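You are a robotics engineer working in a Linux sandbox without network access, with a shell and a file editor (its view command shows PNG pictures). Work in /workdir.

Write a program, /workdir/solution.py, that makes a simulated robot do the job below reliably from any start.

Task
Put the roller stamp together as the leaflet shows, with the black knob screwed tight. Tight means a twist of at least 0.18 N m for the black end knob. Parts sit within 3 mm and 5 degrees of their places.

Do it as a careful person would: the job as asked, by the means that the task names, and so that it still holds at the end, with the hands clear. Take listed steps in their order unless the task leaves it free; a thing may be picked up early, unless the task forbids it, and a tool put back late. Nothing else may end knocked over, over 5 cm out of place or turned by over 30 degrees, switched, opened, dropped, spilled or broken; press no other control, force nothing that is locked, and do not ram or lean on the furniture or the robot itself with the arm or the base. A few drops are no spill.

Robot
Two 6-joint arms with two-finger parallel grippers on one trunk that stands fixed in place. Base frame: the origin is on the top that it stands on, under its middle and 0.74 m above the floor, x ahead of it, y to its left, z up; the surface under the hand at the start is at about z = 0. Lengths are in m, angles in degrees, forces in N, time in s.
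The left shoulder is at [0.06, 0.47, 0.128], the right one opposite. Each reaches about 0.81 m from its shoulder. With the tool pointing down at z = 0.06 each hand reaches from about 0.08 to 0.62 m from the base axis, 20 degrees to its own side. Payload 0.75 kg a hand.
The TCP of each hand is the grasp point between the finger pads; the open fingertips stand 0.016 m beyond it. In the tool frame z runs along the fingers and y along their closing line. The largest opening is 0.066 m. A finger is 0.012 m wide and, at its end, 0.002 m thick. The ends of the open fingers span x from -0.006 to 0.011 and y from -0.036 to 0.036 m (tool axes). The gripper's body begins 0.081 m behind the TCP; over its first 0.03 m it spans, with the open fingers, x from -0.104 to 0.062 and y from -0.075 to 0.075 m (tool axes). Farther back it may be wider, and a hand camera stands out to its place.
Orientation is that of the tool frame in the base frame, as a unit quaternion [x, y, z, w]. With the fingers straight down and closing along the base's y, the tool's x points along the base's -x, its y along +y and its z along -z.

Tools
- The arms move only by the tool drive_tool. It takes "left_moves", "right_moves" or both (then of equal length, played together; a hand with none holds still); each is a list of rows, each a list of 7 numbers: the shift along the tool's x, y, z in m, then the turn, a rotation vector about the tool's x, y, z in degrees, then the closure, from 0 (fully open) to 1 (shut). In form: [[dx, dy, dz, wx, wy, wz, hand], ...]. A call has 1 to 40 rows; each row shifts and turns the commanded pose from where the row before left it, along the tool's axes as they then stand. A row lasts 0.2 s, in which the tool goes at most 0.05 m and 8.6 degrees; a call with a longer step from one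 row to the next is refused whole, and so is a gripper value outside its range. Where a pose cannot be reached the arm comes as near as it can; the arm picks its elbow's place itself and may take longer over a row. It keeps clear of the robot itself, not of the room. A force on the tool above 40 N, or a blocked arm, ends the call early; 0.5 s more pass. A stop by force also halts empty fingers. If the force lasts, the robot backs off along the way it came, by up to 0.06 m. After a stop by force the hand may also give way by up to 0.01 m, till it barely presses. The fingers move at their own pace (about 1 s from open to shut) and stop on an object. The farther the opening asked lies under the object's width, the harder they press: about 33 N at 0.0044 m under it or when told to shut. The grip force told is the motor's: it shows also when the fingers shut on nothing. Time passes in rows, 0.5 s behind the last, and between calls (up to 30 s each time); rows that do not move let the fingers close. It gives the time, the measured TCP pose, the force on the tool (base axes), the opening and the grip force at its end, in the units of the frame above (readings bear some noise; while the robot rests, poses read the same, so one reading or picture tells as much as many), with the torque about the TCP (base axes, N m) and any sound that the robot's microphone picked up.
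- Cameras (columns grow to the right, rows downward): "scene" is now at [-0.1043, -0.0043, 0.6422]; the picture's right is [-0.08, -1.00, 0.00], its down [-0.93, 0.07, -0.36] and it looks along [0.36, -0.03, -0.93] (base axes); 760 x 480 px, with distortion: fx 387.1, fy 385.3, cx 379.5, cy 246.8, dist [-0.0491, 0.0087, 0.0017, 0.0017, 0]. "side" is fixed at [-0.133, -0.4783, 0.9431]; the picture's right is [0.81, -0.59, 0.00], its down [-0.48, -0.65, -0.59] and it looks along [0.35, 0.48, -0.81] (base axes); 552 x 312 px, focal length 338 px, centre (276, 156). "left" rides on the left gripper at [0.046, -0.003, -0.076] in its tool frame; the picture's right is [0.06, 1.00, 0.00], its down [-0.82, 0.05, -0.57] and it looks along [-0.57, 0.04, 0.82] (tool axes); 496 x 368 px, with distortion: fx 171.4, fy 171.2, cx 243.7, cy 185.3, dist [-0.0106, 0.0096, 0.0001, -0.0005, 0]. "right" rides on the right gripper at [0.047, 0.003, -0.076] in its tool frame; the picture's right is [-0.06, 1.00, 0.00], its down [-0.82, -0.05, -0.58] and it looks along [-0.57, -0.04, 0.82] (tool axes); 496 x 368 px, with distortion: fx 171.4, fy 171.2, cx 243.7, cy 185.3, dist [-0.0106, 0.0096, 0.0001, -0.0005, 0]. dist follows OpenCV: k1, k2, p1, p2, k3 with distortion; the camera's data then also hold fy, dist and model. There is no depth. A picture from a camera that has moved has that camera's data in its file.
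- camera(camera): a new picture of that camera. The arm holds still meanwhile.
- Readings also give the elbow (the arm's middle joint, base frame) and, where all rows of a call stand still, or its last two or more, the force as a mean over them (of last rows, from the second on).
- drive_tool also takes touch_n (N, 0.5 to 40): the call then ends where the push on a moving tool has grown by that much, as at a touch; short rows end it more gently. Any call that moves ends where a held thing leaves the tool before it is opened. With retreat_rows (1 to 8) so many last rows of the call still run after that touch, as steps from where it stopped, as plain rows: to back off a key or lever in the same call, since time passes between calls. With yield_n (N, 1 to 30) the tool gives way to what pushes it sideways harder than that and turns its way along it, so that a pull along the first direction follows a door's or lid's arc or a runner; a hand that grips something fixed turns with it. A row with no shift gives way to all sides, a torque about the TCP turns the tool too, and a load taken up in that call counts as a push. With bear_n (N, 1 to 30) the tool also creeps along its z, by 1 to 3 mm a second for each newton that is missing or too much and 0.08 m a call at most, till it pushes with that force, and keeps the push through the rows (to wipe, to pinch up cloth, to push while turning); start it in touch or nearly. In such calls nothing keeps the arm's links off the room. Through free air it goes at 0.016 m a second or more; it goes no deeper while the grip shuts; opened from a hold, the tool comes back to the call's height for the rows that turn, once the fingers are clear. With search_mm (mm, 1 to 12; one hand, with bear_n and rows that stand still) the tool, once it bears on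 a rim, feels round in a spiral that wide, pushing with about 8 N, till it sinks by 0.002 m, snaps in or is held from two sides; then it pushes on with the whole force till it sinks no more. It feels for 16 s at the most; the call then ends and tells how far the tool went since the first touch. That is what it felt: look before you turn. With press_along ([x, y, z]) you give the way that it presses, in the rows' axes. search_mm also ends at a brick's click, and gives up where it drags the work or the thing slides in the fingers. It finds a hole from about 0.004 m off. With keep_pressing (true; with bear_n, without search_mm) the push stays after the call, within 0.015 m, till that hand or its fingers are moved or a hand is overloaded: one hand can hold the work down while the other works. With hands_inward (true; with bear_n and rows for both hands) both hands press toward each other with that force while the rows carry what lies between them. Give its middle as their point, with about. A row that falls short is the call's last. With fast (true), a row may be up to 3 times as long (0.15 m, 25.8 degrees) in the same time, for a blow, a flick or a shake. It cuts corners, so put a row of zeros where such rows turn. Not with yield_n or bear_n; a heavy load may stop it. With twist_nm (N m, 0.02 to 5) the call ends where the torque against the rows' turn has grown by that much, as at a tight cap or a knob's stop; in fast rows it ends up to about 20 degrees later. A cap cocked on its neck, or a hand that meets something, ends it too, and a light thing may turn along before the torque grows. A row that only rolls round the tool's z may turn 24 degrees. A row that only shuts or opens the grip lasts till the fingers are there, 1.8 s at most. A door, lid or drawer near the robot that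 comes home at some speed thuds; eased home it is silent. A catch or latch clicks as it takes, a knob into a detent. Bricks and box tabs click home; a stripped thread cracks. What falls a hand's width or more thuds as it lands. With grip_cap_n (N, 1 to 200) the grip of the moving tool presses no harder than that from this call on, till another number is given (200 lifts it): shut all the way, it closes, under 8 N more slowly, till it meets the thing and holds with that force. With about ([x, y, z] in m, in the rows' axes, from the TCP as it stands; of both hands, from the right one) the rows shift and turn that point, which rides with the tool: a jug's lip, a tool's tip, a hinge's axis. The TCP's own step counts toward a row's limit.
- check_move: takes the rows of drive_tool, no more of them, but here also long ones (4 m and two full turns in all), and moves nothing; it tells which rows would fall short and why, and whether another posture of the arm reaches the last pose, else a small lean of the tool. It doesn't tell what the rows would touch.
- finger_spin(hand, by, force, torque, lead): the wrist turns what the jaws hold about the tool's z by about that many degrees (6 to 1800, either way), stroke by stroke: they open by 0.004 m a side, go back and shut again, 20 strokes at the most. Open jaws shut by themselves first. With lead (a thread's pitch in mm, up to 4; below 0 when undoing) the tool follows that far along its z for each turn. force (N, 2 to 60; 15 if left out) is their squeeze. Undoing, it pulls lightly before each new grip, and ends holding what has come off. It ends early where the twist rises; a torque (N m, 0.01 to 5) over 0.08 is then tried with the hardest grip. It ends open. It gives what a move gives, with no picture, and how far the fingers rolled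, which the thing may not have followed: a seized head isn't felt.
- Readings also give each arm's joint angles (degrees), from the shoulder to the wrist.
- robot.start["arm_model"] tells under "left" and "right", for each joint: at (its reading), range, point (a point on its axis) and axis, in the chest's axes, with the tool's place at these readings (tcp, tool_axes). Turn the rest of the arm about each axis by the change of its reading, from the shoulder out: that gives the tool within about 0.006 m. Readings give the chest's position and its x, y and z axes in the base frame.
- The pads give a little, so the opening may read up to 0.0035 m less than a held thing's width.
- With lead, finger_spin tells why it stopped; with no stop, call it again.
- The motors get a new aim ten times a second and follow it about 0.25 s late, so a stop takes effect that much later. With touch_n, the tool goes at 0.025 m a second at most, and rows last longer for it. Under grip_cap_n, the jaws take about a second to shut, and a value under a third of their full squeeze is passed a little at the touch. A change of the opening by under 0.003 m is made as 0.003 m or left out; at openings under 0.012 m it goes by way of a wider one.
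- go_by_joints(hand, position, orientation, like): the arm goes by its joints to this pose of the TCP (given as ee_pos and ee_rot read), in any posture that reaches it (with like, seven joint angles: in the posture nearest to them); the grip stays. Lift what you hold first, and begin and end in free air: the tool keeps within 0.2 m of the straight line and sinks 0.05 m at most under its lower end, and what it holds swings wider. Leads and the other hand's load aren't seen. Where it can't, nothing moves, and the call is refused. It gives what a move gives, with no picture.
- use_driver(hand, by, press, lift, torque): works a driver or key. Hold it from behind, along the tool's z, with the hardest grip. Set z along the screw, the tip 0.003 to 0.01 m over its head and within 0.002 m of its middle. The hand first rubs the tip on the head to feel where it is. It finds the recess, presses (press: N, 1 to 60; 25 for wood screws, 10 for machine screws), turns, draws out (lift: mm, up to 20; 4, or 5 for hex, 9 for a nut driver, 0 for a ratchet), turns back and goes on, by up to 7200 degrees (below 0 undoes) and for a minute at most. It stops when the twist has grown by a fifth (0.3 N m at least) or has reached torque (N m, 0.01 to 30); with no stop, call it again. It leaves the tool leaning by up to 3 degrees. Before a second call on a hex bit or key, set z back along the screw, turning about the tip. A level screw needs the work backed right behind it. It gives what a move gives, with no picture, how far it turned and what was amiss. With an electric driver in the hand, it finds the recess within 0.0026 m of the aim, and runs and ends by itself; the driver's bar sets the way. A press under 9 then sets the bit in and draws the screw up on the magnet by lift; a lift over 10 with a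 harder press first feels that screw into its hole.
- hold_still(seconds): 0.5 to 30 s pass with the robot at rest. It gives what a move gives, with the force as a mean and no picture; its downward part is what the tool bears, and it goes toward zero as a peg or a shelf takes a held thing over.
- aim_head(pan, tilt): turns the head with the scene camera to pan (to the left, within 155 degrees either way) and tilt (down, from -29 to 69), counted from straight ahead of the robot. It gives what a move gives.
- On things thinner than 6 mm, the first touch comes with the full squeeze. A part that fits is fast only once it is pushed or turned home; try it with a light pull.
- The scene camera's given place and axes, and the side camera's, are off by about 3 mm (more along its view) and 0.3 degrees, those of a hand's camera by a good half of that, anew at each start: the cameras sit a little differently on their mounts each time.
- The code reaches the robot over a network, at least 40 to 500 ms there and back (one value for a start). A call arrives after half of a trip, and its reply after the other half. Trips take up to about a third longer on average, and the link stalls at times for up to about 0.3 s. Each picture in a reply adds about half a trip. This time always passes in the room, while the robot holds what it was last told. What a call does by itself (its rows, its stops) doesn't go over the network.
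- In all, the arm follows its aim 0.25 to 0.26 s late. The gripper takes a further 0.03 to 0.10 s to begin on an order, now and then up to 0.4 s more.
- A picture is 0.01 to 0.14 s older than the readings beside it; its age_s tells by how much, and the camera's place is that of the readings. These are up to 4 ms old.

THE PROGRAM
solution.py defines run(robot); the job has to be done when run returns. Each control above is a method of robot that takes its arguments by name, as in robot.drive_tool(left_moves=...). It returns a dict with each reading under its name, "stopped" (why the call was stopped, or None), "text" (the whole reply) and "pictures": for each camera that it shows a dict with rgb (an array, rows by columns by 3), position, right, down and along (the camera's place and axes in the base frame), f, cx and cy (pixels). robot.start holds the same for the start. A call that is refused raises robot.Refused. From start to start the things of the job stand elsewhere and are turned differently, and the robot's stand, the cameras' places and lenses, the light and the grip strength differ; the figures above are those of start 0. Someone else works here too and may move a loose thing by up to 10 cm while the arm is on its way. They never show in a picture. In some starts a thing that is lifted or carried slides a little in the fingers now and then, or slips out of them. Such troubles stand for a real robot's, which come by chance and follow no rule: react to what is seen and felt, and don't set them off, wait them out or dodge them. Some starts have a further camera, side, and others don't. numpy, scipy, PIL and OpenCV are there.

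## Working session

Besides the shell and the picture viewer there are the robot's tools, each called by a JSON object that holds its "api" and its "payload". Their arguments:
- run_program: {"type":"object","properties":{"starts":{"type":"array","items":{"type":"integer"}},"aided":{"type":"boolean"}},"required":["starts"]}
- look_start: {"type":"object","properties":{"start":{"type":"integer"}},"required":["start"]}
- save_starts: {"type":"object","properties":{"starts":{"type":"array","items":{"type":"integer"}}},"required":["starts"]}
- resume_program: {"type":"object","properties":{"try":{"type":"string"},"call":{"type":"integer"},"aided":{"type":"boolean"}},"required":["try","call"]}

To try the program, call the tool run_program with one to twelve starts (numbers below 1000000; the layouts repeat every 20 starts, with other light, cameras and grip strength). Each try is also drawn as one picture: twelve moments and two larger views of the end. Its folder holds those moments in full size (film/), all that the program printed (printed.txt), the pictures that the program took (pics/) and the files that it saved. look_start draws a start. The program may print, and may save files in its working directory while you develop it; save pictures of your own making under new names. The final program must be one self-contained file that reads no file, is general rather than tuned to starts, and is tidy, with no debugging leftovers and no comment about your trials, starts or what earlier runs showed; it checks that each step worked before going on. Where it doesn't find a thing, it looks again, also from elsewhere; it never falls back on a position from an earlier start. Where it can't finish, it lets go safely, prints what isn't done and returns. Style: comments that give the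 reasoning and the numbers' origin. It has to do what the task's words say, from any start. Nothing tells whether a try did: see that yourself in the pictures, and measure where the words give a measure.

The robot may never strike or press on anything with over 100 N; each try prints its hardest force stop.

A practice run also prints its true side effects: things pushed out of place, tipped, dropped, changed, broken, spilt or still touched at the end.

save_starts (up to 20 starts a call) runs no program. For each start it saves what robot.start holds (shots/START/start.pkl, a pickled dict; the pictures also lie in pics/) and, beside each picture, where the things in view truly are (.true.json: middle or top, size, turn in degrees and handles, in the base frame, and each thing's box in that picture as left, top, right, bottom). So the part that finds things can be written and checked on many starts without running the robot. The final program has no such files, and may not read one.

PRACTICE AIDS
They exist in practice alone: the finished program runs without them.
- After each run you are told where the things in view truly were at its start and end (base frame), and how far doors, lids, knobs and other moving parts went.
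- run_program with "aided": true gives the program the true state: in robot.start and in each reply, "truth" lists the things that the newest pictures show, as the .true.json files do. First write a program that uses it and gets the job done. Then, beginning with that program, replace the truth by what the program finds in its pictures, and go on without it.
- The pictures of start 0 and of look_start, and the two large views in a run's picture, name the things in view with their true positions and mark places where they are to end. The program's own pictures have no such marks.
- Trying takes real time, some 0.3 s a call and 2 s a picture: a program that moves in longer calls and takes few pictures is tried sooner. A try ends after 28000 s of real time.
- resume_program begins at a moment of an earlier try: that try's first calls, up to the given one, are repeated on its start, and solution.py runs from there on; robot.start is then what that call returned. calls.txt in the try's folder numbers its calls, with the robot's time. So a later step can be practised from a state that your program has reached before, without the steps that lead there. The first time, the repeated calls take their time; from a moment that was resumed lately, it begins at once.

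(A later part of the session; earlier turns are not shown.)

```bash
cd /workdir && cat src/b_*.py
```

```text
# ---------------------------------------------------------------- pictures

def tint(red, green, blue, spread, palest=0.55):
    """A test for a material by its share of each colour, which shadows leave alone and gloss only pales."""
    hue = np.array([red, green, blue], np.float32) - 1 / 3

    def likeness(rgb):
        off = (rgb + 0.01) / (rgb.sum(-1, keepdims=True) + 0.03) - 1 / 3
        depth = np.clip(off @ hue / max(hue @ hue, 1e-9), palest, 1.4)
        return np.exp(-0.5 * ((off - depth[..., None] * hue) ** 2).sum(-1) / spread ** 2)
    return likeness


def ramp(value, zero, one):
    return np.clip((value - zero) / (one - zero), 0, 1)


# Colours as measured with the table set to (1, 1, 1).
TEAL = tint(0.15, 0.41, 0.44, 0.035, 0.65)
YELLOW = tint(0.47, 0.39, 0.14, 0.025, 0.75)
PINK = tint(0.43, 0.24, 0.33, 0.022, 0.65)
RED = tint(0.57, 0.24, 0.19, 0.025, 0.45)
FELT = tint(0.297, 0.359, 0.344, 0.014, 0.9)
WOOD = tint(0.39, 0.345, 0.265, 0.015, 0.7)
GREY = tint(1 / 3, 1 / 3, 1 / 3, 0.025)


def WHITE(rgb):
    return GREY(rgb) * ramp(rgb.min(-1), 0.15, 0.5)


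def BLACK(rgb):
    return ramp(rgb.max(-1), 0.48, 0.28)


class View:
    """A picture in the table's white, with the camera's lens and pose."""

    def __init__(self, picture):
        rgb = picture["rgb"].astype(np.float32)
        sample = rgb[::4, ::4].reshape(-1, 3)
        pale = sample.min(1)
        self.rgb = rgb / np.median(sample[pale >= np.percentile(pale, 80)], axis=0).astype(np.float32)
        axes = np.array([picture["right"], picture["down"], picture["along"]]).T
        self.pose = pose(Rotation.from_matrix(axes).as_matrix(), picture["position"])
        self.lens = np.array([[picture["f"], 0, picture["cx"]],
                              [0, picture.get("fy", picture["f"]), picture["cy"]], [0, 0, 1.0]])
        self.bend = np.array(picture.get("dist", np.zeros(5)), float)
        self.covered = np.zeros(rgb.shape[:2], np.uint8)

    @property
    def eye(self):
        return self.pose[:3, 3]

    def pixels(self, points):
        """Where points of the base frame show; those far outside the field of view land off the picture."""
        local = (np.asarray(points) - self.eye) @ self.pose[:3, :3]
        depth = np.maximum(local[..., 2], 1e-4)
        x, y = np.clip(local[..., 0] / depth, -2.5, 2.5), np.clip(local[..., 1] / depth, -2.5, 2.5)
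        k1, k2, p1, p2, k3 = self.bend
        r2 = np.minimum(x * x + y * y, 3.5)
        scale = 1 + r2 * (k1 + r2 * (k2 + r2 * k3))
        bent = np.stack([x * scale + 2 * p1 * x * y + p2 * (r2 + 2 * x * x),
                         y * scale + 2 * p2 * x * y + p1 * (r2 + 2 * y * y)], -1)
        return bent * np.diag(self.lens)[:2] + self.lens[:2, 2]

    def colours(self, pixels):
        """Colours at a 2-D array of pixel places."""
        return cv2.remap(self.rgb, pixels.astype(np.float32), None, cv2.INTER_LINEAR, borderMode=cv2.BORDER_REPLICATE)

    def shows(self, pixels):
        """Which pixel places lie in the picture and not behind something known."""
        height, width = self.covered.shape
        column, row = np.round(pixels[..., 0]).astype(int), np.round(pixels[..., 1]).astype(int)
        inside = (column > 2) & (column < width - 3) & (row > 2) & (row < height - 3)
        return inside & (self.covered[np.clip(row, 0, height - 1), np.clip(column, 0, width - 1)] == 0)

    def paint(self, mask, points, margin=0):
        """Marks the convex hull of the points in a mask of the picture's size."""
        hull = cv2.convexHull(np.round(self.pixels(points) * 16).astype(np.int32))
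        cv2.fillConvexPoly(mask, hull, 1, shift=4)
        if margin:
            cv2.polylines(mask, [hull], True, 1, 2 * margin, shift=4)
        return mask


# ---------------------------------------------------------------- outlines and their fit

def beyond(a, b):
    """Signed distance from the quadrant in which a and b are both negative."""
    return np.hypot(np.maximum(a, 0), np.maximum(b, 0)) + np.minimum(np.maximum(a, b), 0)


class Prism:
    """An upright solid over a rectangle with rounded corners; a circle is the limiting case. Sizes in mm."""

    def __init__(self, back, front, half_width, radii, bottom, top, bevel=0.0, pitch=1.5):
        corners = [(front - radii[1], 1, radii[1]), (back + radii[0], 1, radii[0]),
                   (back + radii[0], -1, radii[0]), (front - radii[1], -1, radii[1])]
        angles = np.linspace(0, 90 * DEG, 25) + np.arange(4)[:, None] * 90 * DEG
        path = np.concatenate([x + 1j * side * (half_width - radius) + (radius - bevel) * np.exp(1j * arc)
                               for (x, side, radius), arc in zip(corners, angles)])
        path, angles = np.r_[path, path[0]], np.r_[angles.ravel(), 360 * DEG]
        length = np.r_[0, np.cumsum(np.abs(np.diff(path)))]
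        marks = np.linspace(0, length[-1], max(20, int(length[-1] / pitch)), endpoint=False)
        path, angles = np.interp(marks, length, path), np.interp(marks, length, angles)
        self.rim = np.c_[path.real, path.imag, 0 * marks] * MM
        self.outward = np.c_[np.cos(angles), np.sin(angles), 0 * marks]
        self.bottom, self.top, self.bevel = (bottom + bevel) * MM, (top - bevel) * MM, bevel * MM
        self.corners = np.vstack([self.rim + self.outward * self.bevel + Z * z * MM for z in (bottom, top)])
        self.middle = np.array([back + front, 0, bottom + top]) * MM / 2
        self.half, self.radii = np.array([front - back, 2 * half_width, top - bottom]) * MM / 2, np.array(radii) * MM

    def distance(self, points):
        """How far the points are from the solid; below zero inside it."""
        points = points - self.middle
        radius = np.where(points[..., 0] < 0, *self.radii)
        x, y, above = np.moveaxis(np.abs(points) - self.half, -1, 0)
        beside = beyond(x + radius, y + radius) - radius
        return beyond(beside, above)

    def edges(self, eye, kinds):
        """Points on the edges seen from the eye, and for each the direction out of the solid, across the sight line.

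        Kinds: 'far' and 'near' halves of the top's rim, the 'foot', and the two 'flanks' of the silhouette.
        """
        facing = ((eye - self.rim) * self.outward).sum(1) > 0
        along = np.cross(Z, self.outward)
        above, below = eye[2] > self.top, eye[2] < self.bottom
        top, foot = self.rim + Z * self.top, self.rim + Z * self.bottom
        flanks = np.flatnonzero(facing != np.roll(facing, 1))
        heights = np.arange(self.bottom + MM, self.top - 0.5 * MM, 1.5 * MM)
        lines = {"far": (top[facing != above], along[facing != above] * (1 if above else -1)),
                 "near": (top[facing & above], along[facing & above]),
                 "foot": (foot[facing != below], along[facing != below] * (-1 if below else 1)),
                 "flanks": ((self.rim[flanks, None] + Z * heights[:, None]).reshape(-1, 3),
                            np.repeat(np.where(facing[flanks], -1, 1), len(heights))[:, None] * Z)}
        points, tangents = (np.vstack([lines[kind][i] for kind in kinds]) for i in (0, 1))
        across = unit(np.cross(tangents, eye - points))
        return points + across * self.bevel, across

    def blocks(self, eye, points):
        """Which sight lines from the eye through the points meet the solid."""
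        rays = points - eye
        normals = np.vstack([self.outward, Z, -Z])
        room = np.r_[((self.rim - eye) * self.outward).sum(1), self.top - eye[2], eye[2] - self.bottom] + self.bevel
        speed = rays @ normals.T
        with np.errstate(divide="ignore", invalid="ignore"):
            at = room / speed
        return np.where(speed < 0, at, 0).max(1) < np.where(speed > 0, at, np.inf).min(1)


def cylinder(radius, bottom, top, x=0.0):
    return Prism(x - radius, x + radius, radius, (radius, radius), bottom, top)


TOP = ("far", "near")
SILHOUETTE = ("far", "foot", "flanks")


def joined(*pieces):
    return tuple(np.vstack(column) for column in zip(*pieces))


def hollow(piece):
    """An outline with its material on the other side: a hole, or a pin in front of the material."""
    return piece[0], -piece[1]


def clear_of(piece, eye, *solids):
    keep = ~np.any([solid.blocks(eye, piece[0] + piece[1] * 0.5 * MM) for solid in solids], axis=0)
    return piece[0][keep], piece[1][keep]


def match_edges(view, shape, placed, reach, slide=(0.0, 0.0)):
    """Seeks the picture's edge across each visible point of an outline, up to reach pixels away.

    An edge is a peak of the colour gradient that has the shape's material just inside it.
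    Returns the points (base frame), their outward directions scaled to pixels per metre, the search
    directions in the picture, the offsets found (pixels) and the edges' strengths (0 to 1).
    """
    points, across = shape.outline(apply(inv(placed), view.eye))
    points, across = apply(placed, points), across @ placed[:3, :3].T
    pixels = view.pixels(points)
    stretch = (view.pixels(points + across * 1e-5) - pixels) / 1e-5
    pixels += slide
    seen = view.shows(pixels) | shape.in_hand
    points, across, pixels, stretch = points[seen], across[seen], pixels[seen], stretch[seen]
    way = unit(stretch)
    if not seen.any():
        return points, across, way, np.zeros(0), np.zeros(0)
    steps = np.arange(-reach - 3, reach + 3.01, 0.25)
    colours = view.colours(pixels[:, None] + steps[:, None] * way[:, None])
    slope = 4 * norm(ndimage.gaussian_filter1d(colours, 2.5, axis=1, order=1, mode="nearest"), axis=2)
    before, here, after = slope[:, 11:-13], slope[:, 12:-12], slope[:, 13:-11]
    strength = here / (here + 0.08) * shape.material(colours[:, 4:-20]) * ((here >= before) & (here > after))
    best = np.arange(len(points)), np.argmax(strength * np.exp(-0.5 * (steps[12:-12] / reach) ** 2), axis=1)
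    summit = 0.5 * (before - after)[best] / np.minimum((before - 2 * here + after)[best], -1e-6)
    offsets = steps[12:-12][best[1]] + 0.25 * np.clip(summit, -0.5, 0.5)
    return points, across * norm(stretch, axis=1)[:, None], way, offsets, strength[best]


class Fit:
    """The pose at which a shape's outline lies on the edges in one or more views.

    prior is the expected pose and spread its uncertainty (x, y, z, and turns about them). The last view
    is the reference; each earlier one may slide by about a pixel, the error left in its camera's pose.
    """

    def __init__(self, views, shape, prior, spread, reaches=(8, 5, 3, 2, 1.5), start=None):
        self.pose = prior if start is None else start
        extras = np.zeros((len(views), 3))
        # Per view: the slide, and a blur's outward push on all edges (pixels).
        stiffness = np.tile([1 / 1.0, 1 / 1.0, 1 / 0.2], (len(views), 1))
        stiffness[-1, :2] = 1e3
        stiffness = np.r_[1 / np.asarray(spread), stiffness.ravel()]
        for reach in reaches:
            self.matches = [match_edges(view, shape, self.pose, reach, extra[:2]) for view, extra in zip(views, extras)]
            rows = []
            for i, (points, across, way, offsets, strength) in enumerate(self.matches):
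                own = np.zeros((len(points), len(views), 3))
                own[:, i] = np.c_[way, np.ones(len(points))]
                rows.append(np.c_[across, np.cross(points - self.pose[:3, 3], across),
                                  own.reshape(len(points), extras.size), offsets - extras[i, 2], strength])
            rows = np.vstack(rows)
            slopes, offsets, strength = rows[:, :-2], rows[:, -2], rows[:, -1]
            state = np.r_[gap(prior, self.pose), extras.ravel()]
            step = np.zeros(len(state))
            for scale in reach * np.array([0.7, 0.5, 0.35, 0.25, 0.25]):
                # Neighbouring points err together, so each counts as good to twice the scale only.
                weights = strength / (1 + ((offsets - slopes @ step) / scale) ** 2) ** 2 / (2 * scale) ** 2
                normal = slopes.T @ (slopes * weights[:, None]) + np.diag(stiffness ** 2)
                step = np.linalg.solve(normal, slopes.T @ (weights * offsets) - stiffness ** 2 * state)
            self.pose = moved(self.pose, step)
            extras += step[6:].reshape(-1, 3)
        self.count = len(offsets)
        self.extras = extras
        self.score = np.sum(strength * np.exp(-0.5 * ((offsets - slopes @ step) / 0.5) ** 2)) / max(self.count, 30)
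        self.spread = np.sqrt(np.diag(inv(normal))[:6])


class Shape:
    """What a thing looks like: its outline as seen from an eye in its own frame, and its material."""

    def __init__(self, outline, material, in_hand=False):
        self.outline, self.material, self.in_hand = outline, material, in_hand
```

```bash
cd /workdir && cat src/c_*.py
```

```text
# ---------------------------------------------------------------- the arm

OPEN = 66 * MM                  # the largest opening
TIP = 16.3 * MM                 # the fingertips' ends along the tool's z
PAD = 3 * MM                    # the middle of a fingertip along the tool's x


def finger_lines(width, side):
    """Three straight edges of a finger that its camera sees, as pairs of ends in the tool frame."""
    ends = np.array([[[-20.0, 5.1, -35.0], [-2.7, 0.3, 13.0]],
                     [[0.0, 0.0, 16.3], [5.5, 0.0, 16.3]],
                     [[8.3, 5.5, 13.0], [13.7, 15.2, -12.0]]]) * MM
    return (ends + Y * width / 2) * [1, side, 1]


def fingers_shape(width):
    def outline(eye):
        pieces = []
        for side in (1, -1):
            for (start, end), count in zip(finger_lines(width, side), (25, 10, 20)):
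                points = np.linspace(start, end, count)
                pieces.append((points, unit(np.cross((start - end) * side, eye - points))))
        return joined(*pieces)
    return Shape(outline, BLACK)


def hand_points(width):
    """Points all over the hand in the tool frame: the tapered fingers, then rail, bracket, camera and wrist."""
    points = [(x, side * (y + width / MM / 2), TIP / MM - depth)
              for depth in (0, 4, 9, 15, 22, 30, 40, 52, 66) for side in (1, -1)
              for x in np.linspace(-2 - 0.37 * depth, 8 + 0.25 * depth, 3) for y in (0.1 * depth, 3 + 0.42 * depth)]
    points += [(x, side * y, z) for side in (1, -1)
               for x, y, z in ((22, 75, -81), (-22, 75, -81), (22, 75, -111), (-22, 75, -111), (0, 0, -81), (22, 35, -81),
                               (-22, 35, -81), (-104, 38, -83), (-104, 0, -83), (-120, 38, -125), (-120, 0, -125),
                               (-65, 38, -105), (62, 12, -80), (48, 12, -72), (40, 40, -200), (-40, 40, -200))]
    return np.array(points) * MM


class Arm:
    """One arm. Poses here are true ones: the motors' readings corrected by what the hand's camera has shown."""

    JOINTS = [0, 1, 3, 4, 5, 6]         # the third of the seven readings is a dummy

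    def __init__(self, robot, side):
        self.robot, self.side = robot, side
        start = robot.start
        model = start["arm_model"][side]
        chest = pose(np.array(start["chest axes"]).T, start["chest position"])
        self.zero = np.array(model["at"])[self.JOINTS] * DEG
        self.limits = np.array(model["range"])[self.JOINTS].T * DEG
        self.points = apply(chest, np.array(model["point"])[self.JOINTS])
        self.axes = unit(np.array(model["axis"])[self.JOINTS] @ chest[:3, :3].T)
        self.rest = chest @ pose(Rotation.from_matrix(np.array(model["tool_axes"]).T).as_matrix(), model["tcp"])
        self.base = self.points[0] * [1, 1, 0]
        self.offset, self.sag = np.zeros(6), np.zeros(6)
        # A joint comes to rest off its command by a bias that depends on the posture, plus the play that
        # friction leaves against its last direction. A Kalman filter per joint keeps track of the two.
        self.trail = np.c_[np.zeros(6), [0.27, 0.45, 0.38, 0.12, 0.07, 0.26]] * DEG
        self.doubt = np.tile(np.diag([0.5, 0.12]) * DEG, (6, 1, 1)) ** 2
        self.closure = 0.0
        self.mount = None               # the camera's pose in the tool frame
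        self.boards = None              # where this arm finds the boards
        self.load = None                # the thing in the hand, and its pose in the tool frame
        self.grip = None
        self.read(start)
        self.command = self.joints
        self.told_mount = inv(self.chain(self.joints)[0]) @ View(start["pictures"][side]).pose

    def chain(self, joints):
        """The tool's pose at these joint angles, and its Jacobian."""
        rotation, place, axes, points = np.eye(3), np.zeros(3), [], []
        for axis, point, angle in zip(self.axes, self.points, joints - self.zero):
            axes.append(rotation @ axis)
            points.append(rotation @ point + place)
            rotation = rotation @ turn(axis * angle)
            place = points[-1] - rotation @ point
        tool = pose(rotation, place) @ self.rest
        return tool, np.c_[np.cross(axes, tool[:3, 3] - np.array(points)), axes].T

    def true_pose(self, joints):
        """Each joint is off by a constant, and bends with the lever that gravity has on it."""
        return self.chain(joints + self.offset + self.sag * self.chain(joints)[1][2])

    def read(self, reply):
        """Takes in a reply. The joints read to 0.1 degrees only, so the finer TCP reading sharpens them."""
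        self.reply = reply
        self.width = reply[self.side + "_gripper_width"]
        joints = np.array(reply[self.side + "_joint angles"])[self.JOINTS] * DEG
        told = pose(Rotation.from_quat(reply[self.side + "_ee_rot"]).as_matrix(), reply[self.side + "_ee_pos"])
        tool, jacobian = self.chain(joints)
        trust = np.repeat([10.0, 0.7], 3)
        self.joints = joints + np.linalg.lstsq(np.vstack([jacobian * trust[:, None], np.eye(6)]),
                                               np.r_[gap(tool, told) * trust, np.zeros(6)], rcond=None)[0]

    @property
    def pose(self):
        return self.true_pose(self.joints)[0]

    def solve(self, goal, joints=None):
        """Joint angles for a pose, elbow up and a little inside the joints' ranges, or None."""
        if joints is None:
            joints = self.zero.copy()
            joints[0] += wrapped(heading(goal[:3, 3] - 0.2 * goal[:3, 2] - self.base)
                                 - heading(self.rest[:3, 3] - self.base)) * self.axes[0, 2]
            tool = self.chain(joints)[0]
            joints[5] += turn_vector(tool[:3, :3].T @ turn_onto(goal[:3, 2], tool[:3, 2]) @ goal[:3, :3])[2]
        for _ in range(25):
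            tool, jacobian = self.true_pose(joints)
            error = gap(tool, goal)
            if np.abs(error).max() < 2e-5:
                joints = wrapped(joints)
                inside = np.all(joints > self.limits[0] + 2 * DEG) and np.all(joints < self.limits[1] - 2 * DEG)
                return joints if inside else None
            step = np.linalg.solve(jacobian.T @ jacobian + 1e-5 * np.eye(6), jacobian.T @ error)
            joints = joints + step / max(1, np.abs(step).max() / 0.4)
        return None

    def drive(self, rows, **options):
        """Sends rows of six numbers, with the present closure."""
        rows = [[float(value) for value in (*row, self.closure)] for row in rows]
        for first in range(0, len(rows), 40):
            self.read(self.robot.drive_tool(**{self.side + "_moves": rows[first:first + 40]}, **options))
            if self.reply["stopped"]:
                break
        return self.reply["stopped"]

    def path(self, first, goal, stride):
        """Joint angles along a straight way to the goal, or None if it's out of reach."""
        start, last = self.true_pose(first)[0][:3, 3], self.solve(goal)
        if last is None:
            return None
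        count = int(max(norm(goal[:3, 3] - start) / stride, np.abs(last - first).max() / (6 * DEG))) + 1
        stations = []
        for share in np.linspace(0, 1, count + 1)[1:]:
            # The orientation follows the joints' own way, so the wrist never turns through its stop.
            between = first + share * (last - first)
            joints = self.solve(pose(self.true_pose(between)[0][:3, :3], start + share * (goal[:3, 3] - start)), between)
            stations.append(between if joints is None else joints)
        return stations

    def move(self, goal, stride=30 * MM, free=True):
        """One straight move, with each joint's command led by what it will trail. Tells whether it was stopped.

        Only moves that are known to end in free air teach the filter: it would take a contact for a bias.
        """
        first, rows = self.joints, []
        stations = self.path(first, goal, stride)
        if stations is None:
            raise Trouble(f"the {self.side} hand can't reach {np.round(goal[:3, 3], 3)}")
        bias, play = self.trail[:, 0], np.maximum(self.trail[:, 1], 0.03 * DEG)
        lead = np.clip((self.command - first - bias) / play, -1, 1)
        for before, joints in zip([first] + stations, stations):
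            lead = np.clip(lead + (joints - before) / (0.04 * DEG), -1, 1)
            command = joints + bias + lead * play
            step = inv(self.chain(self.command)[0]) @ self.chain(command)[0]
            self.command = command
            spin = turn_vector(step[:3, :3])
            parts = int(max(norm(step[:3, 3]) / (49 * MM), norm(spin) / (8.5 * DEG))) + 1
            rows += [[*(turn(-spin * i / parts) @ step[:3, 3] / parts), *(spin / parts / DEG)] for i in range(parts)]
        stopped = self.drive(rows)
        LOG.append(dict(side=self.side, first=first, last=stations[-1], q=self.joints, cmd=self.command, centre=bias.copy(), play=play, lead=lead * play, free=free, err=gap(goal, self.pose), n=len(rows), F=self.reply[self.side + "_ft_force"], M=self.reply[self.side + "_torque"], t=self.reply["time"]))  # dev
        self.doubt += np.diag([0.1 * DEG + 0.015 * np.abs(self.joints - first).max(), 0.01 * DEG]) ** 2
        if stopped:
            self.lose_track()
        elif free:
            slopes = np.c_[np.ones(6), lead]
            shared = np.einsum("jab,jb->ja", self.doubt, slopes)
            gain = shared / ((slopes * shared).sum(1, keepdims=True) + (0.15 * DEG) ** 2)
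            self.trail += gain * (stations[-1] - self.joints)[:, None]
            self.doubt -= gain[:, :, None] * shared[:, None, :]
        return stopped

    def lose_track(self):
        """For calls that leave the command where they please."""
        self.command = self.joints + self.trail[:, 0]
        self.doubt[:, 0, 0] += DEG ** 2

    def go(self, goal, within=2 * MM, stride=30 * MM):
        """Moves in free air until the tool is that near to the goal; in height, where it's softest, twice that."""
        for _ in range(6):
            stopped = self.move(goal, stride)
            if stopped:
                raise Trouble(f"the {self.side} hand was stopped: {stopped}")
            if self.is_at(goal, within):
                break

    def is_at(self, goal, within):
        return norm(gap(goal, self.pose) * [1, 1, 0.5, 0.04, 0.04, 0.04]) < within

    def roll(self, angle, **options):
        """Turns the last joint alone, which leaves the others where friction holds them. Tells whether it was stopped."""
        count = int(abs(angle) / (15 * DEG)) + 1
        stopped = self.drive([[0, 0, 0, 0, 0, angle / count / DEG]] * count + [np.zeros(6)] * 2, **options)
        self.command = self.command + [0, 0, 0, 0, 0, angle]
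        if stopped:
            self.lose_track()
        return stopped

    def set_fingers(self, width):
        self.closure = float(np.clip(1 - width / OPEN, 0, 1))
        self.drive([np.zeros(6)] * 2)

    def look(self):
        """A picture of the hand's camera, at its true pose and with the fingers marked as covering it."""
        reply = self.robot.camera(camera=self.side)
        note_truth(reply)  # dev
        view = View(reply["pictures"][self.side])
        # The arm creeps a little even at rest; the camera's told pose says where it has got to.
        tool, jacobian = self.chain(self.joints)
        self.joints = self.joints + np.linalg.solve(jacobian, gap(tool, view.pose @ inv(self.told_mount)))
        if self.mount is None:
            # The camera sits a millimetre or two off its told place; the fingers in its picture show how.
            view.pose = self.told_mount
            fingers = Fit([view], fingers_shape(self.width), np.eye(4), [2 * MM] * 3 + [0.2 * DEG] * 3,
                          (12, 8, 5, 3, 2, 1.5))
            self.mount = inv(fingers.pose) @ view.pose
        view.pose, view.joints, view.tool = self.pose @ self.mount, self.joints, self.pose
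        for side in (1, -1):
            root = np.array([[-25, 8, -50], [25, 20, -35], [30, 30, -40], [0, 60, -60]]) * MM + Y * self.width / 2
            tip = np.array([[7.7, 0, 16.3]]) * MM + Y * self.width / 2
            corners = np.vstack([finger_lines(self.width, side).reshape(-1, 3), np.vstack([root, tip]) * [1, side, 1]])
            view.paint(view.covered, apply(self.pose, corners), 3)
        return view

    def calibrate(self, sightings, boards):
        """Fits the joints' offsets and sag, and the boards' places, to edges of the boards seen from many postures.

        A sighting holds the joints, a board's index, points on that board and the planes through the camera's
        eye on which they were seen (normals in camera axes).
        """
        spread = np.r_[[1 * DEG] * 3, [3 * DEG] * 3, [0.7 * DEG] * 6, np.tile([2.5 * MM, 2.5 * MM, 0.5 * DEG], len(boards))]

        def residuals(scaled):
            values = scaled * spread
            self.offset, self.sag = values[:6], values[6:12]
            placed = [moved(board, np.r_[x, y, 0, 0, 0, yaw]) for board, (x, y, yaw) in zip(boards, values[12:].reshape(-1, 3))]
            self.boards = placed
            misses = [(unit(apply(inv(self.true_pose(joints)[0] @ self.mount) @ placed[index], points)) * normals).sum(1)
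                      for joints, index, points, normals in sightings]
            return np.r_[np.concatenate(misses) / (0.3 * DEG), scaled]

        best = least_squares(residuals, np.zeros(len(spread)), loss="soft_l1", max_nfev=12)
        return np.median(np.abs(residuals(best.x)[:-len(spread)])) * 0.3 * DEG


class Trouble(Exception):
    """A step didn't work."""


class Blocked(Trouble):
    """A part can't be seen or got at, perhaps because another one is in the way."""
```

```bash
cd /workdir && cat src/d_*.py
```

```text
# ---------------------------------------------------------------- the things (sizes in mm, measured in pictures)

# The body's frame: origin on the table under the axle, x from the block toward the axle.
BLOCK = Prism(-112.3, -34.0, 18.2, (8.3, 4.7), 0, 56.8, bevel=1.0, pitch=2.0)
TONGUE = Prism(-60, 18, 18, (2, 17), 0, 4, pitch=3.0)
AXLE = cylinder(5.5, 4, 57)
STUD = cylinder(3, 57, 72)
PIN = cylinder(2.2, 57, 63.7, x=-57.0)
STACK = cylinder(24, 4, 57)             # the room that the wheels take up

BOARD = Prism(-90, 90, 90, (0.01, 0.01), 0, 9, pitch=10.0)
FELT_SQUARE = Prism(-86, 86, 86, (0.01, 0.01), 0, 9, pitch=5.0)
BOARD_SHAPE = Shape(lambda eye: FELT_SQUARE.edges(eye, TOP), FELT)
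RIB = Prism(32, 77, 4, (0.01, 0.01), 9, 17, pitch=4.0)      # one board has two, 32 mm to either side of its middle

# What the hands have to keep off, with a margin.
TABLE = Prism(-1000, 1000, 1000, (1, 1), -100, 0, pitch=500)
POST = cylinder(65, 0, 700)
ARM_BASE = cylinder(110, 0, 200)
LEAFLET = Prism(-20, 200, 230, (1, 1), -100, 330, pitch=50)
LEAFLET_LEAN = 26 * DEG
# The other hand, in its tool frame: fingers, rail, camera with bracket, and wrist.
HAND = [Prism(-20, 20, 45, (1, 1), -81, 16, pitch=50), Prism(-22, 22, 75, (1, 1), -111, -81, pitch=50),
        Prism(-120, 62, 38, (1, 1), -125, -72, pitch=50), cylinder(57, -300, -111)]


class Thing(Shape):
    """A loose thing. Its frame's z is its axis and solids give its bulk.

    The fingers close along its y on a width, at the point waist, with their ends that much (reach) past it.
    """

    def __init__(self, name, outline, material, solids, width, reach, waist=(0, 0, 0), is_round=True):
        super().__init__(outline, material)
        self.name, self.solids, self.is_round = name, solids, is_round
        self.width, self.reach, self.waist = width * MM, reach * MM, np.array(waist) * MM
        self.corners = np.vstack([solid.corners for solid in solids])
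        self.half_height = self.corners[:, 2].max()
        self.reversible = len(solids) == 1
        self.pose, self.was_held = None, False
        self.seat = None                # where it belongs in the body's frame
        self.gates = []                 # the ends of the shafts that it has to pass on the way there: (z, x)


def either_face(outline):
    """Extends an outline of a top face to a thing that looks the same from below."""
    def mirrored(eye):
        mirror = np.array([1, 1, 1 if eye[2] > 0 else -1])
        return tuple(column * mirror for column in outline(eye * mirror))
    return mirrored


def make_body():
    def outline(eye):
        return joined(clear_of(BLOCK.edges(eye, ("far", "flanks")), eye, TONGUE), hollow(PIN.edges(eye, ("far",))))
    return Thing("body", outline, RED, [BLOCK, TONGUE, AXLE, STUD], 36.4, 10, (-62, 0, 44), is_round=False)


def make_ring(name, material, radius, thickness, edges):
    rim, bore = (cylinder(r, -thickness / 2, thickness / 2) for r in (radius, 6.2))
    outline = either_face(lambda eye: joined(rim.edges(eye, edges), hollow(bore.edges(eye, TOP))))
    return Thing(name, outline, material, [rim], 2 * radius, thickness / 2 - 2)


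def make_wheel(colour, material):
    """Only its top face counts: the stamps stand out over the lower rim."""
    return make_ring(colour + " wheel", material, 22.9, 12, TOP)


def make_spacer(which):
    return make_ring(which + " spacer", WHITE, 14.1, 8, TOP + ("foot",))


def make_plate():
    slab = Prism(-44, 44, 15.9, (1, 1), -2.5, 2.5, bevel=0.8)
    holes = [cylinder(3.6, -2.5, 2.1, x) for x in (-28.7, 28.7)]
    outline = either_face(lambda eye: joined(slab.edges(eye, ("far",)), *(hollow(hole.edges(eye, TOP)) for hole in holes)))
    return Thing("side plate", outline, RED, [slab], 31.8, 1.5, is_round=False)


def make_knob():
    disc, hub, bore = cylinder(12.9, -2.2, 8), cylinder(7.4, -8, -2.2), cylinder(3.0, -8, 8)
    mouth = either_face(lambda eye: hollow(bore.edges(eye, TOP)))

    def outline(eye):
        return joined(clear_of(disc.edges(eye, SILHOUETTE), eye, hub), clear_of(hub.edges(eye, SILHOUETTE), eye, disc), mouth(eye))
    return Thing("knob", outline, BLACK, [disc, hub], 25.8, 7.5, (0, 0, 2.9))


# ---------------------------------------------------------------- finding things from above

CELL = 1.5 * MM
GRID = np.stack(np.meshgrid(np.arange(-0.06, 0.62, CELL), np.arange(-0.62, 0.62, CELL), [0.0], indexing="ij"), -1)[:, :, 0]


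def cells(points):
    """(column, row) in the grid under these points."""
    return (np.asarray(points)[..., 1::-1] - GRID[0, 0, 1::-1]) / CELL


def around(place, radius):
    return norm(GRID[..., :2] - place[:2], axis=-1) < radius


def from_above(view, height):
    """The picture laid onto the grid at that height, and where it has anything to show."""
    pixels = view.pixels(GRID + Z * height)
    return view.colours(pixels), view.shows(pixels)


def stencil(outline_points):
    """A kernel that takes the mean over a convex outline round the origin."""
    size = int(np.abs(outline_points[:, :2]).max() / CELL) + 8
    hull = cv2.convexHull(np.round((outline_points[:, 1::-1] / CELL + size) * 16).astype(np.int32))
    return cv2.fillConvexPoly(np.zeros((2 * size + 1,) * 2, np.float32), hull, 1.0, shift=4)


def blob_score(likeness, mask, border=0.5):
    """How fully the material fills the mask at each place, less a share of how much of it lies just outside."""
    outside = cv2.dilate(mask, np.ones((11, 11))) - cv2.dilate(mask, np.ones((5, 5)))
    return cv2.filter2D(likeness.astype(np.float32), -1, mask / mask.sum() - border * outside / outside.sum())


def peaks(score, least, count, apart):
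    """The best places of a score map, as (row, column)."""
    score, found = score.copy(), []
    while len(found) < count and score.max() > least:
        row, column = np.unravel_index(np.argmax(score), score.shape)
        found.append((row, column))
        cv2.circle(score, (int(column), int(row)), int(apart / CELL), 0, -1)
    return found


def find_boards(view):
    """The two felt-covered boards, the left one first."""
    rgb, seen = from_above(view, BOARD.top)
    felt = (cv2.blur(FELT(cv2.blur(rgb, (3, 3))) * (rgb.max(-1) > 0.25) * seen, (3, 3)) > 0.5).astype(np.uint8)
    _, labels, stats, _ = cv2.connectedComponentsWithStats(felt)
    boards = []
    for label in 1 + np.argsort(-stats[1:, cv2.CC_STAT_AREA])[:4]:
        centre, size, angle = cv2.minAreaRect((GRID[labels == label][:, :2] / MM).astype(np.float32))
        if 150 < min(size) and max(size) < 200:
            guess = upright(np.r_[centre, 0] * MM, wrapped(4 * angle * DEG) / 4)
            boards.append(Fit([view], BOARD_SHAPE, guess, [10 * MM, 10 * MM, 0.1 * MM, 1e-3, 1e-3, 5 * DEG], (5, 3, 2, 1.5)).pose)
    return sorted(boards[:2], key=lambda board: -board[1, 3])


def find_ribs(view, boards):
    """The board that has the ribs and their two poses on it: the side of a board that shows most bare wood there."""
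    crest = np.linspace(36 * MM, 73 * MM, 20)[:, None] * X + RIB.top * Z
    sides = [(index, [upright((0, 0, 0), quarter * 90 * DEG) @ shift(Y * y * MM) for y in (32, -32)])
             for index in range(len(boards)) for quarter in range(4)]
    return max(sides, key=lambda side: WOOD(view.colours(view.pixels([apply(boards[side[0]] @ rib, crest) for rib in side[1]]))).sum())


def find_leaflet(view):
    """The middle of the leaflet's foot, with x pointing under the leaflet.

    Its bottom row has a red drawing larger than any real part; the foot is the long edge from shadow
    to white a few centimetres in front of that.
    """
    rgb, seen = from_above(view, 0.0)
    _, _, stats, centres = cv2.connectedComponentsWithStats(((RED(rgb) > 0.5) & seen & (GRID[..., 0] > 0.28)).astype(np.uint8))
    wide = [i for i in range(1, len(stats)) if stats[i, cv2.CC_STAT_WIDTH] * CELL > 0.14 and stats[i, cv2.CC_STAT_AREA] * CELL ** 2 > 0.006]
    if not wide:
        return None
    drawing = GRID[tuple(np.round(centres[wide[0]][::-1]).astype(int))]
    rise = np.clip(ndimage.gaussian_filter(rgb.min(-1), 1.5, order=(1, 0)), -0.02, 0.02)
    feet = [upright(drawing, yaw * DEG) @ shift([-ahead, 0.1, 0])
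            for yaw in np.arange(-15, 15.1, 1.0) for ahead in np.arange(0.05, 0.10, CELL)]
    line = np.linspace(-0.19, 0.19, 100)[:, None] * Y
    return max(feet, key=lambda foot: ndimage.map_coordinates(rise, cells(apply(foot, line)).T[::-1], order=1).sum())


def find_body(view, body, fitted, ground):
    """The upright body's pose: its silhouette is tried on the red patches, turned every way.

    Once wheels hide the tongue, it is their colours that tell the front from the back.
    """
    height = 30 * MM
    rgb, seen = from_above(view, height)
    red, wheels = RED(rgb) * seen * ground, np.max([material(rgb) for material in (TEAL, YELLOW, PINK)], axis=0) * seen
    pieces = [(BLOCK.corners, 1.0), (TONGUE.corners, 1.0)]
    pieces += [(apply(part.seat, part.corners), 1.0 if part.material is RED else 2.0) for part in fitted]
    best, found = 0.55, None
    for row, column in peaks(cv2.GaussianBlur(red.astype(np.float32), (0, 0), 12), 0.3, 2, 50 * MM):
        window = np.s_[max(row - 90, 0):row + 90, max(column - 90, 0):column + 90]
        for yaw in np.arange(0, 360, 6) * DEG:
            trial = upright(GRID[row, column], yaw) @ shift(X * 60 * MM)
            mask = np.zeros((201, 201), np.float32)
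            for corners, label in sorted(pieces, key=lambda piece: -norm(apply(trial, piece[0].mean(0)) - view.eye)):
                rays = apply(trial, corners) - view.eye
                shadow = view.eye + rays * (height - view.eye[2]) / rays[:, 2:]
                hull = cv2.convexHull(np.round((cells(shadow) - [column, row] + 100) * 16).astype(np.int32))
                cv2.fillConvexPoly(mask, hull, label, shift=4)
            score = blob_score(red[window], np.float32(mask == 1))
            if (mask == 2).any():
                score += 0.4 * blob_score(wheels[window], np.float32(mask == 2), 0)
            if score.max() > best:
                at = np.unravel_index(np.argmax(score), score.shape)
                best, found = score.max(), shift(GRID[window][at] - GRID[row, column]) @ trial
    say("   find body", round(float(best), 2), None if found is None else (found[:2, 3] / MM, heading(found[:3, 0]) / DEG))  # dev
    if found is None:
        return None
    return Fit([view], body, found, [4 * MM, 4 * MM, 0.1 * MM, 1e-3, 1e-3, 4 * DEG], (3, 2, 1.5)).pose


def find_part(view, part, ground):
    """Places on that ground where the part seems to lie, the likeliest first."""
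    height = 17 * MM
    rgb, seen = from_above(view, height)
    rim, yaws = part.solids[0].corners, np.zeros(1) if part.is_round else np.arange(0, 180, 7.5) * DEG
    if part.material is WHITE:
        # A white ring hardly stands out from the table, but its dark hole with white all round does.
        pale = rgb.min(-1) * GREY(rgb)
        ring = [np.roll(pale, np.round(10 * MM / CELL * np.array([np.cos(a), np.sin(a)])).astype(int), (0, 1))
                for a in np.arange(12) * 30 * DEG]
        scores = [2 * (np.sort(ring, axis=0)[1:6].mean(0) - cv2.blur(rgb.max(-1), (3, 3))) + 0.25]
    else:
        likeness = part.material(rgb) * seen
        scores = [blob_score(likeness, stencil(0.9 * rim @ turn(Z * yaw).T), 0.8) for yaw in yaws]
    best = np.max(scores, axis=0) * seen * ground
    found = peaks(best, 0.4, 3, 0.9 * np.ptp(rim[:, 0]))
    say("   find", part.name, [(round(float(best[at]), 2), (GRID[at][:2] / MM).round().tolist()) for at in found])  # dev
    return [upright(GRID[at] + Z * (height - part.half_height / 2), yaws[np.argmax([score[at] for score in scores])]) for at in found]


def measure(views, part, guess):
    """The best fit of a part that lies near the guess: flat, tilted over an edge, on its side or upside down."""
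    tilts = [(0, 1), (25, 6), (55, 6), (90, 8), (180, 1)] if part.is_round else [(0, 1), (18, 6)]
    yaw = turn(Z * heading(guess[:3, 0]))
    starts = [guess[:3, :3]] + [turn(turn(Z * way) @ X * tilt * DEG) @ yaw
                                for tilt, count in tilts for way in np.arange(count) * 2 * np.pi / count]
    spread = [8 * MM] * 3 + [25 * DEG] * 3
    fit = max((Fit(views, part, pose(start, guess[:3, 3]), spread) for start in starts), key=lambda fit: fit.score)
    if part.reversible and fit.pose[2, 2] < 0:
        fit.pose = fit.pose @ pose(turn(X * np.pi))
    if part.is_round:
        # With the frame's y level, a grip across it takes a tilted part at equal heights.
        axis = fit.pose[:3, 2]
        fit.pose[:3, :3] = turn(Z * heading(axis)) @ turn(Y * angle_between(axis, Z))
    return fit
```

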